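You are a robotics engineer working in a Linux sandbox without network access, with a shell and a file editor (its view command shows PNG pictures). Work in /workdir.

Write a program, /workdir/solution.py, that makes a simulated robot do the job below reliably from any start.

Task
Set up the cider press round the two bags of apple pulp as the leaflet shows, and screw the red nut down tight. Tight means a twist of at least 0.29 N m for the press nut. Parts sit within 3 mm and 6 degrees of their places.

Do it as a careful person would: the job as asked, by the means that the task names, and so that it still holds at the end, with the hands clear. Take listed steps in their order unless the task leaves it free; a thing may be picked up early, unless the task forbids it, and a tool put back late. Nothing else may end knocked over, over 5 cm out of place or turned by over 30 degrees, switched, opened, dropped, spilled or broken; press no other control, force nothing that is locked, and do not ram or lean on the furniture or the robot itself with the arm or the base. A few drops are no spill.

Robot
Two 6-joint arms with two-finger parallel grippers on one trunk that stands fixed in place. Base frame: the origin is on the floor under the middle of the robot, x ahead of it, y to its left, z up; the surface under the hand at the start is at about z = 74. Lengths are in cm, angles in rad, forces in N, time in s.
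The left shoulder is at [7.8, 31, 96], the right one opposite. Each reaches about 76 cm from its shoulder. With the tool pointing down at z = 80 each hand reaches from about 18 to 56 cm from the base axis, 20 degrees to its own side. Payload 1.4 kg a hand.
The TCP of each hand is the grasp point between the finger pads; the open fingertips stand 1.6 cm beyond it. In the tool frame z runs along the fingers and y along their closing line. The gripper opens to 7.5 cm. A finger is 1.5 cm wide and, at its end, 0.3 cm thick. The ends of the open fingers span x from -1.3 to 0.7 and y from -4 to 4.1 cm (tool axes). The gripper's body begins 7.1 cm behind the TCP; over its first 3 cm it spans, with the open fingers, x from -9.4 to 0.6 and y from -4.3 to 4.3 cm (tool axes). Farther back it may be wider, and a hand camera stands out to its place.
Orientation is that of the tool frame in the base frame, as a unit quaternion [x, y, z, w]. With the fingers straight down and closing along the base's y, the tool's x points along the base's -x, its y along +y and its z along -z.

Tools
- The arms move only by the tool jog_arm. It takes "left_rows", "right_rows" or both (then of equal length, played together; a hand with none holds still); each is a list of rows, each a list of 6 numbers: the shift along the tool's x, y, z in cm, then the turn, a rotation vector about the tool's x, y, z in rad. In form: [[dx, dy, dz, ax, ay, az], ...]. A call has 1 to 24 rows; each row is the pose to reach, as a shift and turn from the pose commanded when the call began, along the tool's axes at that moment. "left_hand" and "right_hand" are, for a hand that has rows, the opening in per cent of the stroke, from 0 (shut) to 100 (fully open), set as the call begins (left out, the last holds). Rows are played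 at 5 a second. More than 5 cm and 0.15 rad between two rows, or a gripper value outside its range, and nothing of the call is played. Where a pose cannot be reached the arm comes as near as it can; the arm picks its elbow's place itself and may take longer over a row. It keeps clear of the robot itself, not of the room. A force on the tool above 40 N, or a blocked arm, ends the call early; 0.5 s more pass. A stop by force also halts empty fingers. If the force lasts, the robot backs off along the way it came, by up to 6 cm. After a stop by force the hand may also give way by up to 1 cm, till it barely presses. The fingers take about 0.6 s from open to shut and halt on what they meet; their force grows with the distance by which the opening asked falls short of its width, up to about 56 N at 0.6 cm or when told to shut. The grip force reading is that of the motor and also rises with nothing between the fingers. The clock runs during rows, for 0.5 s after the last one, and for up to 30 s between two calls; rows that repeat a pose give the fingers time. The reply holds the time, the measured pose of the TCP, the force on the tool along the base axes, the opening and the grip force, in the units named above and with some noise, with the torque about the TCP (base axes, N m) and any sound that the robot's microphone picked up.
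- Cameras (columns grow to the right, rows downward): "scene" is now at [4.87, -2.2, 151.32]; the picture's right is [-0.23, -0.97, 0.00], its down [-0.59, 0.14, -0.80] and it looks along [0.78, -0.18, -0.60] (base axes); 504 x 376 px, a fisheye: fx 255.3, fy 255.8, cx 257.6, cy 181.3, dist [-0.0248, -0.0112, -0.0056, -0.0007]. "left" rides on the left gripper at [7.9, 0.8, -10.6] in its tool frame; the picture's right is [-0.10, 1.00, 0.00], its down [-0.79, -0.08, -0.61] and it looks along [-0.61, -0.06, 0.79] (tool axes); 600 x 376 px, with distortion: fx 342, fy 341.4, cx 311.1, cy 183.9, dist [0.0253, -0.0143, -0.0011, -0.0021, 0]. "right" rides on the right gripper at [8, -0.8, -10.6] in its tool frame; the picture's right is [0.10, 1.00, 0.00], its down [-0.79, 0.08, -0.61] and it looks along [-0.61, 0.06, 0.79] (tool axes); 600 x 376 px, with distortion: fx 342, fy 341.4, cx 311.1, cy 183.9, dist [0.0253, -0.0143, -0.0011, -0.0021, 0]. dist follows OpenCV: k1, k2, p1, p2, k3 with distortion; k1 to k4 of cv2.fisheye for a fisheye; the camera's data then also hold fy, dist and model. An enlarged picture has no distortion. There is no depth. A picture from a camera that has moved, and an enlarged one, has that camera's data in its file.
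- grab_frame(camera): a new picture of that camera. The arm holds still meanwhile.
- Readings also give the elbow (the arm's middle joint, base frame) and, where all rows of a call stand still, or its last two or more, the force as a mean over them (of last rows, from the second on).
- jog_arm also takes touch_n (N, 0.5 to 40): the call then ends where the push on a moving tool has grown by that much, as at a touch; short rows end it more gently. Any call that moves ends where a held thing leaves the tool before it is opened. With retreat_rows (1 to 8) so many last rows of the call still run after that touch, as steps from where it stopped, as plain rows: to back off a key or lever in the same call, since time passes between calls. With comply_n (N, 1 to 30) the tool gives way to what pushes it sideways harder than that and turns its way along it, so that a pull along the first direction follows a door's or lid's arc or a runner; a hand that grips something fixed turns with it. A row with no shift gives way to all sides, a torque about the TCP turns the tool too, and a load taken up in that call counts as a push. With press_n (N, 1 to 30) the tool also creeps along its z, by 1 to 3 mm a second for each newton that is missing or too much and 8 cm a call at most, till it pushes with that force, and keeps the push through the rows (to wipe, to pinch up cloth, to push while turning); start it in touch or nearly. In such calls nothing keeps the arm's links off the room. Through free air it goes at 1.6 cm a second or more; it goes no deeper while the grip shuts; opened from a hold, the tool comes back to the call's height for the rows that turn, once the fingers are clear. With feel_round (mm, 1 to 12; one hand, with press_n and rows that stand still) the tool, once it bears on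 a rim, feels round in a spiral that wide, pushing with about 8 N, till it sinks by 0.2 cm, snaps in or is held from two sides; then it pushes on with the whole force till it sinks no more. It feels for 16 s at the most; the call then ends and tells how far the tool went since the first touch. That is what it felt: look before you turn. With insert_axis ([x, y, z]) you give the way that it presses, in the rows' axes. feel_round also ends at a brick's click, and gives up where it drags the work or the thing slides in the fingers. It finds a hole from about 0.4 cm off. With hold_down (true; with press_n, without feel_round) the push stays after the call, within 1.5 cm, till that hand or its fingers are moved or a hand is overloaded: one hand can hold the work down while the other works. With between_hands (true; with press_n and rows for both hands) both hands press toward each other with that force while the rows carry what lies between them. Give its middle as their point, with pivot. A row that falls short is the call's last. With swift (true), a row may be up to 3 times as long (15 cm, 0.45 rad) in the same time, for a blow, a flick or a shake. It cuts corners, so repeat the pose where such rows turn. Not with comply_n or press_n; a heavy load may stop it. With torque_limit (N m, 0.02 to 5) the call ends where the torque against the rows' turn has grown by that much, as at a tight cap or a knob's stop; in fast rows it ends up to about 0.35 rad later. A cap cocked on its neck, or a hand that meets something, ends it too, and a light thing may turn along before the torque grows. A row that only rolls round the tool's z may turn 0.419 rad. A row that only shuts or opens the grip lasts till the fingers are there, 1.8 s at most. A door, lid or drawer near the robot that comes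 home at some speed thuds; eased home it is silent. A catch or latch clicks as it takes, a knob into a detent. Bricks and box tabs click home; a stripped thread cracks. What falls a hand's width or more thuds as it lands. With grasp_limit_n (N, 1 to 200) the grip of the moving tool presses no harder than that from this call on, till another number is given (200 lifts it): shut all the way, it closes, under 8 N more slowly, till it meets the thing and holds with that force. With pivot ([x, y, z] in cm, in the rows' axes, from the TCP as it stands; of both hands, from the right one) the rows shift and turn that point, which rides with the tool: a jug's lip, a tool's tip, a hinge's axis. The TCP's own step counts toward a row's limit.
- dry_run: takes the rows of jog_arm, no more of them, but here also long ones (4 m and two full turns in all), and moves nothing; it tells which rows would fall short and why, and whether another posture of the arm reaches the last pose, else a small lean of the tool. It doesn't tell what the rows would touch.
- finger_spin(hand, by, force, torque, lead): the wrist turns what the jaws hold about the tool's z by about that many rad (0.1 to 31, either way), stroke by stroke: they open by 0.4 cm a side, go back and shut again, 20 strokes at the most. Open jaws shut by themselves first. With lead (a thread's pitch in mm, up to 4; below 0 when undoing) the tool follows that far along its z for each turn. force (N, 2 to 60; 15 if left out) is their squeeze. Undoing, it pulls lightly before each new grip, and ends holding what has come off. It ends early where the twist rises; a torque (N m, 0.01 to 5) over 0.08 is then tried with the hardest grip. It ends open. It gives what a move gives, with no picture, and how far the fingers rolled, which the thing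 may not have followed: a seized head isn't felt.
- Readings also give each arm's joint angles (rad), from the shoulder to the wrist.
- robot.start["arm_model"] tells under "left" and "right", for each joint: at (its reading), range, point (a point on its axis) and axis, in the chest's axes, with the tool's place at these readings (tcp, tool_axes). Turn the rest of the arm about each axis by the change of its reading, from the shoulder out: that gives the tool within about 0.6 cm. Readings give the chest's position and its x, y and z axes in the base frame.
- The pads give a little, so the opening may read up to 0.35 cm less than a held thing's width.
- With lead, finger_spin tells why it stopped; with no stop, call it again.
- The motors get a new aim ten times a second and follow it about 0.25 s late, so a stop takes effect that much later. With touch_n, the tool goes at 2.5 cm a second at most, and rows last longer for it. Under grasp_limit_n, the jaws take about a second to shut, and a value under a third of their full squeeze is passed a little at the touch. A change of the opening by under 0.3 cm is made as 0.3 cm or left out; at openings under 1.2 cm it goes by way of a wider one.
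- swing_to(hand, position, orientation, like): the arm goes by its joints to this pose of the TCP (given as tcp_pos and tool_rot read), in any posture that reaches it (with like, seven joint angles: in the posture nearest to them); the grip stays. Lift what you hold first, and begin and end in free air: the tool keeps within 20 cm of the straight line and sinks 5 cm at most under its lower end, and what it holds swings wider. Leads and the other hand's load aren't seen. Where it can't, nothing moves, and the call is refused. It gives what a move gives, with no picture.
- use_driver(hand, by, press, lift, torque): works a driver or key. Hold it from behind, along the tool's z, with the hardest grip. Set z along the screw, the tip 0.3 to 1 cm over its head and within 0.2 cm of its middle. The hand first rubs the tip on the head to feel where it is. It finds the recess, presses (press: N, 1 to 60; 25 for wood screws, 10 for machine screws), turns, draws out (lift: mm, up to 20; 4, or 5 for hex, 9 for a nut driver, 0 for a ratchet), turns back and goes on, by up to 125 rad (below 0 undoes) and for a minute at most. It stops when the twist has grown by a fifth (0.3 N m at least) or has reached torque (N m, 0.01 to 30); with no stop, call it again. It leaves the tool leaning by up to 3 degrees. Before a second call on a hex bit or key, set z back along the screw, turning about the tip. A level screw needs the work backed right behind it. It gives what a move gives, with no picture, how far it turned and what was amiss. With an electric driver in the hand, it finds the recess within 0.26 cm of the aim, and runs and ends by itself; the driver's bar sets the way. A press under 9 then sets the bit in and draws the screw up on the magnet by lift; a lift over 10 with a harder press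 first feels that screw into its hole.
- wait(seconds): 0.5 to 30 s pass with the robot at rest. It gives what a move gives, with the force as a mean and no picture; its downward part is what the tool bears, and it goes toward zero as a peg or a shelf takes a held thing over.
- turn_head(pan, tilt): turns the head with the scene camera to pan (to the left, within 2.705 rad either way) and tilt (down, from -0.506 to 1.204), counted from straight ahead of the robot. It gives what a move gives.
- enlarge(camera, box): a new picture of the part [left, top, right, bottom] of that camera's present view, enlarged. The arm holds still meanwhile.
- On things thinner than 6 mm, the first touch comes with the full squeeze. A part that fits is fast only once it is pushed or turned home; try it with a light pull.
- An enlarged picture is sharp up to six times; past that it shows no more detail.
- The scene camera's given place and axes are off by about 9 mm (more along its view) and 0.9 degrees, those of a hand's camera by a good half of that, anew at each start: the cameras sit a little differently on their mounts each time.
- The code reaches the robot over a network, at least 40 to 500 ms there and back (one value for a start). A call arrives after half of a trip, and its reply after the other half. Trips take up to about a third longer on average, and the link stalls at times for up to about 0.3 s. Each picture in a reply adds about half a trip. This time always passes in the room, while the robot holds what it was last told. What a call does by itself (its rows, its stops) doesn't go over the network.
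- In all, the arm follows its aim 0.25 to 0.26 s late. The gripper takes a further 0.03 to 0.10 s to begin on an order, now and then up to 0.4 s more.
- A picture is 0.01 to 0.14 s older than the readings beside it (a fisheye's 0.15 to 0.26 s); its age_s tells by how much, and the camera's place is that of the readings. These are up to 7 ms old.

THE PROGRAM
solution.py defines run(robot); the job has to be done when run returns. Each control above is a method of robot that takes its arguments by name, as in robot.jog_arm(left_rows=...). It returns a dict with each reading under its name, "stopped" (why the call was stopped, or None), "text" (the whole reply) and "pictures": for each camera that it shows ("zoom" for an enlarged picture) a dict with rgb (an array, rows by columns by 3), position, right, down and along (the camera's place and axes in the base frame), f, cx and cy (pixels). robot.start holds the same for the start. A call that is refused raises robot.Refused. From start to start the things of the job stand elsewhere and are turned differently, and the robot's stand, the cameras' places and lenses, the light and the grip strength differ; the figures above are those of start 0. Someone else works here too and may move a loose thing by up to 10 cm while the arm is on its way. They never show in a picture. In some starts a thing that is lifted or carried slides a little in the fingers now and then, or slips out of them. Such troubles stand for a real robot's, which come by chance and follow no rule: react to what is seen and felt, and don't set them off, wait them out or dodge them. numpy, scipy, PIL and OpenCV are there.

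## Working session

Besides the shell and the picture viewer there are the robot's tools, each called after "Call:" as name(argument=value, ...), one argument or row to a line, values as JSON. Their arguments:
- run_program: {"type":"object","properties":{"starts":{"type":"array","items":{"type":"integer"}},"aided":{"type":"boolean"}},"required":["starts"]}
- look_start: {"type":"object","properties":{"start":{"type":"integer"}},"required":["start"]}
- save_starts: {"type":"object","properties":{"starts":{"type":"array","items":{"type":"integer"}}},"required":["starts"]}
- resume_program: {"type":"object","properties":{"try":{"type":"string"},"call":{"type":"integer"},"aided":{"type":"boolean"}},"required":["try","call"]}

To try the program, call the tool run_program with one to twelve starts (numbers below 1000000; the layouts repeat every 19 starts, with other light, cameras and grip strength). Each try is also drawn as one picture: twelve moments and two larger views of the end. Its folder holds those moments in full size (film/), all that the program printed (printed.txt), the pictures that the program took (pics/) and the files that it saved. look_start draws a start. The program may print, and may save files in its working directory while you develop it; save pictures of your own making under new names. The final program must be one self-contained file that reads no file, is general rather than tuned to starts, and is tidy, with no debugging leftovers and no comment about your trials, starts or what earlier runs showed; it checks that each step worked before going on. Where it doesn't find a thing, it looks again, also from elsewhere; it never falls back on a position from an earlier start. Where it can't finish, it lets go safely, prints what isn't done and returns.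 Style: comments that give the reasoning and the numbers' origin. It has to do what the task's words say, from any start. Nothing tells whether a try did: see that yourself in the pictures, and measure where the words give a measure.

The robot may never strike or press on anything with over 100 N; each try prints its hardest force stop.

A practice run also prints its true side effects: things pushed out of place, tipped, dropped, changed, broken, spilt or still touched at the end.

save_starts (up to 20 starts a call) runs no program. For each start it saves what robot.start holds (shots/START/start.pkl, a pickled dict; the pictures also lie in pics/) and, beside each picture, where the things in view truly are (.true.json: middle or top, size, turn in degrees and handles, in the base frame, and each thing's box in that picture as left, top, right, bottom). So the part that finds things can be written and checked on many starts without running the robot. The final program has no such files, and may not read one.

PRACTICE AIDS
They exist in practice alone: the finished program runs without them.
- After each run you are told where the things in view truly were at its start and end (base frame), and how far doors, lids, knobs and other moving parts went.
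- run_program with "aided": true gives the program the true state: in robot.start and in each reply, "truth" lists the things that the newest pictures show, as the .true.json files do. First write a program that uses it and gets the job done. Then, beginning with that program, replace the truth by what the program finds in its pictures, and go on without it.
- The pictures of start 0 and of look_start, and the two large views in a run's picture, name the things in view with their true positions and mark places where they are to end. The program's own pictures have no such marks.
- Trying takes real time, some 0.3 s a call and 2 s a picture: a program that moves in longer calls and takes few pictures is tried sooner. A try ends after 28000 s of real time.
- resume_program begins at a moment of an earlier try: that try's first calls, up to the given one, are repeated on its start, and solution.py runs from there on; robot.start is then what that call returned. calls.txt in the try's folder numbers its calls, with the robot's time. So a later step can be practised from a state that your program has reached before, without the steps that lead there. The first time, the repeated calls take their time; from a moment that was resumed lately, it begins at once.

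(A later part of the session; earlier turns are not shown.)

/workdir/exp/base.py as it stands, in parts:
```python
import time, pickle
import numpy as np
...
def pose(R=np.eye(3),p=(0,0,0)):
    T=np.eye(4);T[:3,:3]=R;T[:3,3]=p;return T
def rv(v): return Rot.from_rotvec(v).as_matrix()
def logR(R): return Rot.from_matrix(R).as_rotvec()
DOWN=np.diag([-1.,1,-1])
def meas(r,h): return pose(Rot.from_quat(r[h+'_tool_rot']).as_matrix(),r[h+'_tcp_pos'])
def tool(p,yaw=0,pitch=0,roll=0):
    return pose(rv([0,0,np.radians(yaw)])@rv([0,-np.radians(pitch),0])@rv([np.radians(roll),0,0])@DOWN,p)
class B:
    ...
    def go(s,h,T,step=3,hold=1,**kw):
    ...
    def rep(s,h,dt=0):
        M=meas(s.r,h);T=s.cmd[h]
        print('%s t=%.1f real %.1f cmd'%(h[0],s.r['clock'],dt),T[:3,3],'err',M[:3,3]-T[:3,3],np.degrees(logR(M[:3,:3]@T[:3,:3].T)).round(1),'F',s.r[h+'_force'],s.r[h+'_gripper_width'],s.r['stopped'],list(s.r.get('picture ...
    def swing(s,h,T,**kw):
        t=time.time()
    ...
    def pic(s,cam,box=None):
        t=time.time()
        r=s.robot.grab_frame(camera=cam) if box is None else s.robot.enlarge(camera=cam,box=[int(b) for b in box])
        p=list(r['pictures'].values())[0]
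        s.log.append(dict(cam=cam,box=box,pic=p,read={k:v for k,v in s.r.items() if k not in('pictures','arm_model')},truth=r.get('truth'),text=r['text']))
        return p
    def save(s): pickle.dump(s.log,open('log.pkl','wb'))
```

View /workdir/pics/m.png

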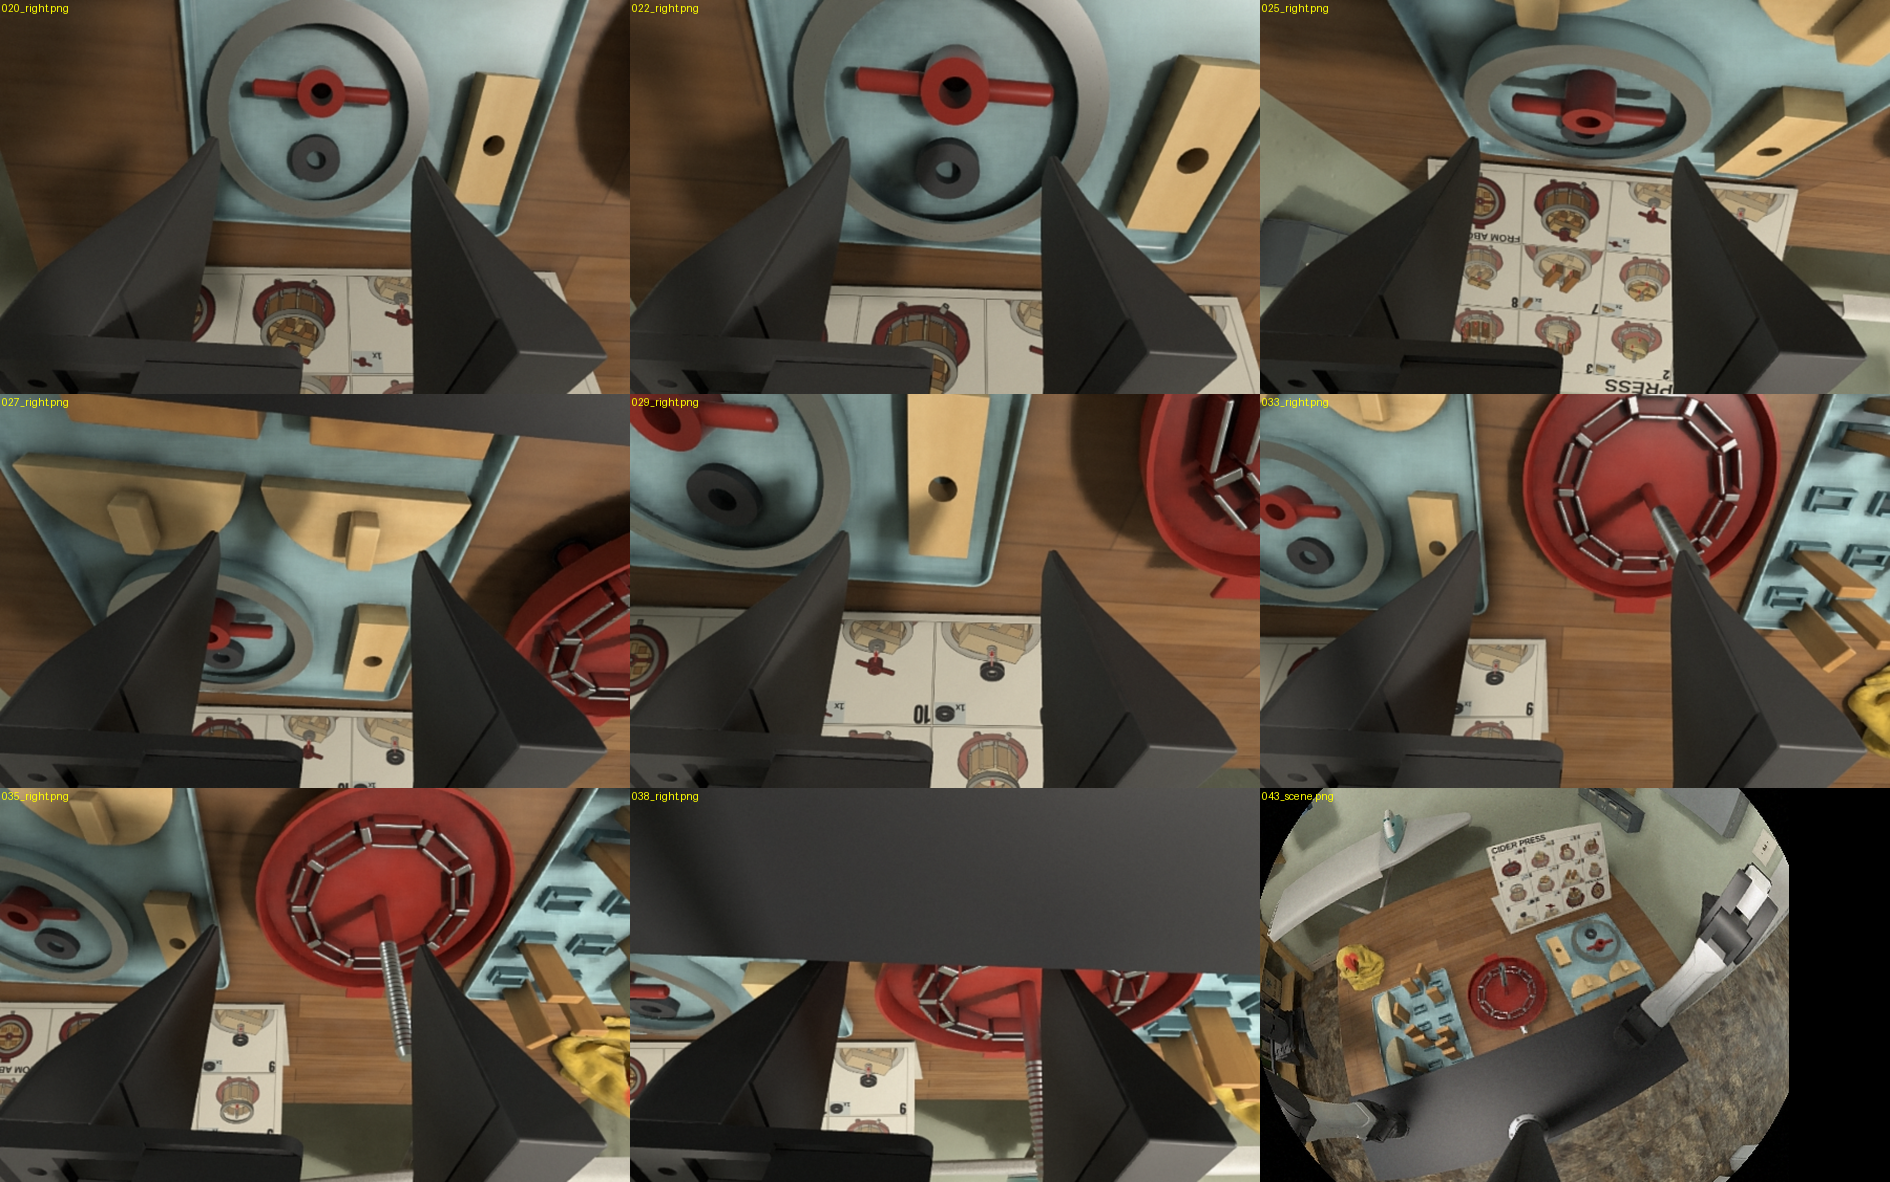

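```bash
cd /workdir; cat > exp/kin.py <<'E'
UPPER,FORE,WRIST,BEND=26.4,25.22,7.4,0.2403
WP=np.array([-4.4,0,-16.62])
SIDE={'left':1,'right':-1}
LIM=np.array([[-2.58,3.02],[-1.536,2.059],[0.035,3.054],[-1.536,1.536],[0.035,3.107],[-2.059,2.059]])
def fk(h,q):
    s=SIDE[h]; R1=rv([0,0,-s*q[0]]); th=q[1]+q[2]+q[3]
    d=lambda a: np.array([np.sin(a),0,np.cos(a)])
    W=np.array([6,30*s,96.])+R1@(np.array([2.,0,0])+UPPER*d(q[1])+FORE*d(q[1]+q[2]-BEND)+WRIST*d(th))
    R=R1@rv([0,th-np.pi,0])@rv([s*(q[4]-np.pi/2),0,0])@DOWN@rv([0,0,-s*q[5]])
    return pose(R,W-R@WP)
def ik(h,T):
    s=SIDE[h]; T=np.asarray(T); R=T[...,:3,:3]
    W=T[...,:3,3]+R@WP-np.array([6,30*s,96.])
    az=np.arctan2(W[...,1],W[...,0]); c,n=np.cos(az),np.sin(az)
    loc=lambda v:(c*v[...,0]+n*v[...,1],-n*v[...,0]+c*v[...,1],v[...,2])
    zx,zy,zz=loc(R[...,2]); th=np.arctan2(zx,zz)%(2*np.pi)
    a6=np.arcsin(np.clip(zy,-1,1))
    fx,fz=-np.cos(th),np.sin(th)
    xx,xy,xz=loc(R[...,0]); yx,yy,yz=loc(R[...,1])
    a7=np.arctan2(fx*yx+fz*yz,-(fx*xx+fz*xz))
    r=np.hypot(W[...,0],W[...,1])-2-WRIST*np.sin(th); z=W[...,2]-WRIST*np.cos(th)
    ce=(r*r+z*z-UPPER**2-FORE**2)/(2*UPPER*FORE); e=np.arccos(np.clip(ce,-1,1))
    q2=np.arctan2(r,z)-np.arctan2(FORE*np.sin(e),UPPER+FORE*np.cos(e))
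    q=np.stack([-s*az,q2,e+BEND,th-q2-e-BEND,np.pi/2+s*a6,-s*a7],-1)
    m=np.minimum(q-LIM[:,0],LIM[:,1]-q).min(-1)
    return q,np.where(ce<1,np.minimum(m,e),1-ce)
def jq(r,h): return np.array(r[h+'_joint angles'])[[0,1,3,4,5,6]]
E
cat > /tmp/t.py <<'E'
exec(open('exp/base.py').read()); exec(open('exp/kin.py').read())
L=pickle.load(open('runs/005_start18/log.pkl','rb'))
for e in L[4::3]:
    r=e['read']
    for h in('left','right'):
        q=jq(r,h); M=meas(r,h); F=fk(h,q)
        print(h,F[:3,3]-M[:3,3],np.degrees(logR(F[:3,:3]@M[:3,:3].T)),ik(h,M)[0]-q)
E
python3 /tmp/t.py
```

```text
left [-0.001  0.022 -0.004] [-0.007  0.077  0.057] [ 0.001 -0.    -0.    -0.001  0.001  0.   ]
right [-0.025 -0.026 -0.025] [-0.017  0.151 -0.038] [ 0.001 -0.001  0.001 -0.002 -0.001  0.   ]
left [-0.001  0.022 -0.004] [-0.007  0.077  0.057] [ 0.001 -0.    -0.    -0.001  0.001  0.   ]
right [0.017 0.036 0.012] [-0.002 -0.094  0.074] [-0.001  0.001 -0.001  0.001  0.001  0.   ]
left [-0.001  0.022 -0.004] [-0.007  0.077  0.057] [ 0.001 -0.    -0.    -0.001  0.001  0.   ]
right [-0.003 -0.004  0.005] [-0.01   0.066 -0.037] [-0.    -0.001  0.001 -0.001 -0.001 -0.001]
left [-0.018  0.036  0.011] [ 0.084 -0.055  0.056] [ 0.001  0.001 -0.001  0.001 -0.001  0.   ]
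right [ 0.036 -0.034  0.022] [ 0.034 -0.071  0.078] [ 0.001 -0.     0.002 -0.     0.001  0.002]
left [-0.021 -0.002 -0.004] [-0.013 -0.002  0.057] [ 0.001  0.001 -0.001  0.     0.    -0.   ]
right [-0.031 -0.005  0.008] [-0.073  0.033  0.001] [-0.001  0.001 -0.001 -0.001 -0.001 -0.   ]
left [0.007 0.022 0.029] [ 0.049 -0.099  0.057] [ 0.001  0.001  0.001  0.     0.    -0.   ]
right [0.007 0.001 0.048] [ 0.105 -0.002  0.004] [ 0.001  0.003  0.    -0.001  0.001  0.001]
```

```bash
cd /workdir; cat >> exp/kin.py <<'E'
def jgo(b,h,T,**kw):
    q0=ik(h,b.cmd[h])[0]; q1=ik(h,T)[0]
    n=1
    while True:
        P=[fk(h,q0+(q1-q0)*i/n) for i in range(n+1)]
        if all(np.linalg.norm(A[:3,3]-C[:3,3])<4 and np.linalg.norm(logR(A[:3,:3].T@C[:3,:3]))<0.125 for A,C in zip(P,P[1:])): break
        n+=1
    P=P[1:]+[P[-1]]
    while P:
        C,P=P[:14],P[14:]
        D=[np.linalg.inv(b.cmd[h])@X for X in C]
        b.r=b.robot.jog_arm(**{h+'_rows':[np.r_[X[:3,3],logR(X[:3,:3])].tolist() for X in D]},**kw)
        b.cmd[h]=C[-1]
    b.rep(h)
def fish(p,X):
    v=np.array([p['right'],p['down'],p['along']])@(np.array(X)-p['position'])
    r=np.hypot(v[0],v[1]); t=np.arctan2(r,v[2]); k=p['dist']
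    td=t*(1+k[0]*t**2+k[1]*t**4+k[2]*t**6+k[3]*t**8)
    return np.array([p['cx']+p['f']*td*v[0]/r,p['cy']+p['fy']*td*v[1]/r])
def szoom(b,p,X,half):
    u=fish(p,X); s=p['f']*half/np.linalg.norm(np.array(X)-p['position'])
    return b.pic('scene',[u[0]-s,u[1]-s,u[0]+s,u[1]+s])
E
sed -i "s/truth=r.get('truth'),/truth=r.get('truth'),cmd={h:T.copy() for h,T in s.cmd.items()},/" exp/base.py
cat > exp/e3.py <<'E'
def run(robot):
    b=B(robot); rng=np.random.default_rng(1)
    tr=robot.start['truth']; tr=tr['things'] if isinstance(tr,dict) else tr
    pan=np.array([t['centre'] for t in tr if t['name']=='press pan'][0]); pan[2]=78
    hoop=np.array([t['centre'] for t in tr if t['name']=='basket hoop'][0])
    park={h:tool([22,47*s,100],45*s) for h,s in SIDE.items()}
    for h in SIDE: jgo(b,h,park[h])
    robot.turn_head(pan=float(np.arctan2(pan[1],pan[0])),tilt=1.05)
    sp=b.pic('scene')
    for X,half in ((pan,14),(hoop+[-7,6,0],21),(hoop+[-7,62,3],24),(pan+[0,0,2],9),(hoop,10),(hoop+[-16,0,0],10),(hoop+[0,13,0],10),(hoop+[0,72,3],10),(hoop+[-5,55,3],10),(pan+[20,0,0],50)): szoom(b,sp,X,half)
    for h,s in SIDE.items():
        n=0
        while n<22:
            T=tool(np.r_[pan[:2]+rng.uniform([-18,-25],[12,25]),rng.uniform(97.5,103)],rng.uniform(-150,150),rng.uniform(-25,35),rng.uniform(-30,30))
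            q,m=ik(h,T)
            if m<0.1 or T[1,3]*s<-15: continue
            C=T@[7.9,0.8*s,-10.6,1]
            v=T[:3,:3].T@(pan-C[:3]); d=v@[-0.61,0,0.79]; u,w=v[1]/d,v@[-0.79,0,-0.61]/d
            if not(d>0 and abs(u)<0.45 and -0.4<w<-0.0): continue
            q0=ik(h,b.cmd[h])[0]
            if min(fk(h,q0+(q-q0)*t)[2,3] for t in np.linspace(0,1,10))<96.8: continue
            jgo(b,h,T); b.pic(h); n+=1
            if n==11:
                for d in ([.15,0,0],[.15,0,0],[.3,0,0],[.5,0,0],[-.15,0,0],[-.15,0,0],[-.3,0,0],[-.5,0,0],[0,.3,0],[0,.7,0],[0,-.3,0],[0,-.7,0]):
                    T=pose(p=d)@T; b.go(h,T); b.pic(h)
        jgo(b,h,park[h])
    b.save()
E
cat exp/base.py exp/kin.py exp/e3.py > solution.py
```

```text
(no output)
```

Call:
run_program(
  starts=[4,9],
  aided=true,
)

```text
start 4: the program ran to its end; ended at 181 s after 161 calls; force stops 0; side effects: none; picture: runs/006_start4/film.png
truly, at the start (base frame, cm): press pan middle [37.0, -4.5, 83.8], turned -90.0 degrees; oak stave middle [35.2, 34.0, 78.9], turned -93.0 degrees; oak stave middle [22.2, 20.7, 78.9], turned 83.0 degrees; oak stave middle [34.1, 29.3, 78.9], turned -163.0 degrees; oak stave middle [42.2, 19.9, 78.9], turned 8.0 degrees; oak stave middle [46.7, 22.7, 78.9], turned -99.0 degrees; oak stave middle [25.5, 16.0, 78.9], turned -90.0 degrees; oak stave middle [33.4, 18.6, 78.9], turned 135.0 degrees; oak stave middle [37.5, 16.0, 78.9], turned -90.0 degrees; oak stave middle [43.5, 16.0, 78.9], turned -90.0 degrees; oak stave middle [55.6, 6.5, 78.5], turned 25.0 degrees; basket hoop middle [44.3, -37.5, 75.3], turned -90.0 degrees; pulp bag middle [44.7, 35.4, 77.6], turned -30.0 degrees; half board middle [31.6, -40.2, 76.1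], turned -90.0 degrees; press block middle [24.5, -26.0, 75.9], turned 0.0 degrees; pulp bag middle [25.0, 32.4, 77.6], turned 76.0 degrees
truly, at the end (base frame, cm): press pan middle [37.0, -4.5, 83.8], turned -90.0 degrees; oak stave middle [35.2, 34.0, 78.9], turned -93.0 degrees; oak stave middle [22.2, 20.7, 78.9], turned 83.0 degrees; oak stave middle [34.1, 29.3, 78.9], turned -163.0 degrees; oak stave middle [42.2, 19.9, 78.9], turned 8.0 degrees; oak stave middle [46.7, 22.7, 78.9], turned -99.0 degrees; oak stave middle [25.5, 16.0, 78.9], turned -90.0 degrees; oak stave middle [33.4, 18.6, 78.9], turned 135.0 degrees; oak stave middle [37.5, 16.0, 78.9], turned -90.0 degrees; oak stave middle [43.5, 16.0, 78.9], turned -90.0 degrees; oak stave middle [55.6, 6.5, 78.5], turned 25.0 degrees; basket hoop middle [44.3, -37.5, 75.3], turned -90.0 degrees; pulp bag middle [44.7, 35.4, 77.6], turned -30.0 degrees; half board middle [31.6, -40.2, 76.1], turned -90.0 degrees; press block middle [24.5, -26.0, 75.9], turned 0.0 degrees; pulp bag middle [25.0, 32.4, 77.6], turned 76.0 degrees
3] 7.49 None []
r t=128.7 real 0.9 cmd [ 24.638 -28.911 100.785] err [-0.078 -0.109 -0.115] [-0.2  0.3 -0.2] F [1.0, -1.0, -0.6] 7.49 None []
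r t=129.9 real 1.1 cmd [ 24.488 -28.911 100.785] err [ 0.062 -0.089 -0.045] [-0.2  0.  -0.3] F [0.2, -0.6, -0.6] 7.49 None []
r t=131.2 real 1.0 cmd [ 24.188 -28.911 100.785] err [ 0.242 -0.099  0.055] [-0.2 -0.2 -0.2] F [0.2, -0.4, 1.0] 7.49 None []
r t=132.5 real 1.0 cmd [ 23.688 -28.911 100.785] err [ 0.042 -0.129 -0.045] [-0.3  0.  -0.2] F [1.3, 0.6, 0.1] 7.49 None []
r t=133.8 real 1.0 cmd [ 23.688 -28.611 100.785] err [-0.028 -0.139 -0.005] [-0.2  0.  -0.3] F [-0.2, -0.8, 0.3] 7.49 None []
r t=135.3 real 1.1 cmd [ 23.688 -27.911 100.785] err [-0.048 -0.049  0.025] [-0.   0.1 -0.1] F [-0.6, -0.5, 0.4] 7.49 None []
r t=136.5 real 0.9 cmd [ 23.688 -28.211 100.785] err [-0.058 -0.019  0.005] [-0.1 -0.2 -0.1] F [-0.1, 0.9, -1.1] 7.49 None []
r t=137.8 real 1.0 cmd [ 23.688 -28.911 100.785] err [-0.078 -0.009 -0.055] [-0.3  0.  -0.2] F [0.5, -0.4, -1.1] 7.49 None []
r t=140.6 real 0.0 cmd [ 27.059  -3.878 102.347] err [-0.159  0.058  0.013] [-0.   0.5  0.1] F [0.2, 1.1, 0.1] 7.49 None []
r t=146.9 real 0.0 cmd [ 45.369 -14.714  99.272] err [-0.009  0.064  0.188] [ 0.  -0.3  0. ] F [-0.5, -0.7, 0.6] 7.49 None []
r t=150.2 real 0.0 cmd [ 35.217 -14.617  98.185] err [ 0.013 -0.013 -0.025] [0.  0.2 0.1] F [0.5, 0.1, 0.8] 7.49 None []
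r t=153.7 real 0.0 cmd [ 33.407 -13.056 100.759] err [-0.017 -0.014 -0.039] [-0.2 -0.4  0.4] F [-0.3, -0.4, -0.1] 7.49 None []
r t=155.9 real 0.0 cmd [ 31.624 -19.119  99.265] err [ 0.006 -0.001 -0.115] [-0.5  0.3 -0.1] F [1.0, -0.6, -0.1] 7.49 None []
r t=159.0 real 0.0 cmd [27.308  4.287 98.827] err [-0.118 -0.207 -0.007] [-0.1  0.2  0. ] F [-0.9, -1.6, -0.3] 7.49 None []
r t=160.8 real 0.0 cmd [ 19.397  -7.574 100.104] err [ 0.033  0.194 -0.034] [ 0.3  0.2 -0.4] F [0.4, 1.5, 0.2] 7.49 None []
r t=166.5 real 0.0 cmd [ 21.413 -26.303 102.524] err [0.157 0.083 0.136] [ 0.2 -0.4 -0.1] F [-1.2, 0.2, -2.1] 7.49 None []
r t=169.4 real 0.0 cmd [ 28.107 -20.593 102.316] err [-0.117 -0.177  0.004] [-0.1  0.1  0.2] F [-0.8, 0.1, -1.6] 7.49 None []
r t=173.1 real 0.0 cmd [36.495  1.53  98.438] err [-0.155 -0.02   0.162] [-0.  -0.3  0.3] F [-1.4, -1.1, 0.1] 7.49 None []
r t=176.1 real 0.0 cmd [27.987 -6.084 99.925] err [-0.037  0.024 -0.025] [-0.1  0.2 -0.1] F [1.1, 0.9, 0.9] 7.49 None []
r t=180.7 real 0.0 cmd [ 22. -47. 100.] err [ 0.12 -0.1   0.08] [-0.5  0.1  0.1] F [1.0, -0.4, -0.2] 7.49 None []

start 9: the program crashed; ended at 12 s after 14 calls; force stops 0; side effects: none; picture: runs/006_start9/film.png
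truly, at the start (base frame, cm): press pan middle [46.6, -3.3, 83.8], turned -86.0 degrees; oak stave middle [43.6, 24.2, 78.9], turned -101.0 degrees; oak stave middle [40.5, 24.5, 78.9], turned -91.0 degrees; oak stave middle [52.3, 28.8, 78.9], turned -7.0 degrees; oak stave middle [52.5, 24.3, 78.9], turned -91.0 degrees; oak stave middle [56.1, 21.5, 78.9], turned 104.0 degrees; oak stave middle [34.4, 17.5, 78.9], turned -91.0 degrees; oak stave middle [40.4, 17.5, 78.9], turned -91.0 degrees; oak stave middle [46.4, 17.4, 78.9], turned -91.0 degrees; oak stave middle [52.4, 17.3, 78.9], turned -91.0 degrees; oak stave middle [67.0, 11.3, 78.5], turned 6.0 degrees; basket hoop middle [54.1, -36.3, 75.3], turned -87.0 degrees; pulp bag middle [54.1, 34.3, 77.6], turned -1.0 degrees; half board middle [41.6, -39.6, 76.1], turned -87.0 degrees; press block middle [32.8, -24.7, 75.9], turned -12.0 degrees; pulp bag middle [36.0, 32.1, 77.6], turned 1.0 degrees
truly, at the end (base frame, cm): press pan middle [46.6, -3.3, 83.8], turned -86.0 degrees; oak stave middle [43.6, 24.2, 78.9], turned -101.0 degrees; oak stave middle [40.5, 24.5, 78.9], turned -91.0 degrees; oak stave middle [52.3, 28.8, 78.9], turned -7.0 degrees; oak stave middle [52.5, 24.3, 78.9], turned -91.0 degrees; oak stave middle [56.1, 21.5, 78.9], turned 104.0 degrees; oak stave middle [34.4, 17.5, 78.9], turned -91.0 degrees; oak stave middle [40.4, 17.5, 78.9], turned -91.0 degrees; oak stave middle [46.4, 17.4, 78.9], turned -91.0 degrees; oak stave middle [52.4, 17.3, 78.9], turned -91.0 degrees; oak stave middle [67.0, 11.3, 78.5], turned 6.0 degrees; basket hoop middle [54.1, -36.3, 75.3], turned -87.0 degrees; pulp bag middle [54.1, 34.3, 77.6], turned -1.0 degrees; half board middle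 [41.6, -39.6, 76.1], turned -87.0 degrees; press block middle [32.8, -24.7, 75.9], turned -12.0 degrees; pulp bag middle [36.0, 32.1, 77.6], turned 1.0 degrees
l t=2.3 real 0.0 cmd [ 22.  47. 100.] err [0.05 0.03 0.01] [-0.2  0.5 -0.3] F [0.5, 0.2, 0.4] 7.5 None []
r t=5.3 real 0.0 cmd [ 22. -47. 100.] err [ 0.16 -0.15 -0.03] [-0.3  0.1 -0.2] F [0.5, -1.1, 0.4] 7.5 None []
Traceback (most recent call last):
  File "solution.py", line 100, in run
    for X,half in ((pan,14),(hoop+[-7,6,0],21),(hoop+[-7,62,3],24),(pan+[0,0,2],9),(hoop,10),(hoop+[-16,0,0],10),(hoop+[0,13,0],10),(hoop+[0,72,3],10),(hoop+[-5,55,3],10),(pan+[20,0,0],50)): szoom(b,sp,X,half)
                                                                                                                                                                                               ~~~~~^^^^^^^^^^^^^
  File "solution.py", line 90, in szoom
    return b.pic('scene',[u[0]-s,u[1]-s,u[0]+s,u[1]+s])
           ~~~~~^^^^^^^^^^^^^^^^^^^^^^^^^^^^^^^^^^^^^^^
  File "solution.py", line 37, in pic
    r=s.robot.grab_frame(camera=cam) if box is None else s.robot.enlarge(camera=cam,box=[int(b) for b in box])
                                                         ~~~~~~~~~~~~~~~^^^^^^^^^^^^^^^^^^^^^^^^^^^^^^^^^^^^^^
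Refused: -10 is not a number from 0 to 376
```

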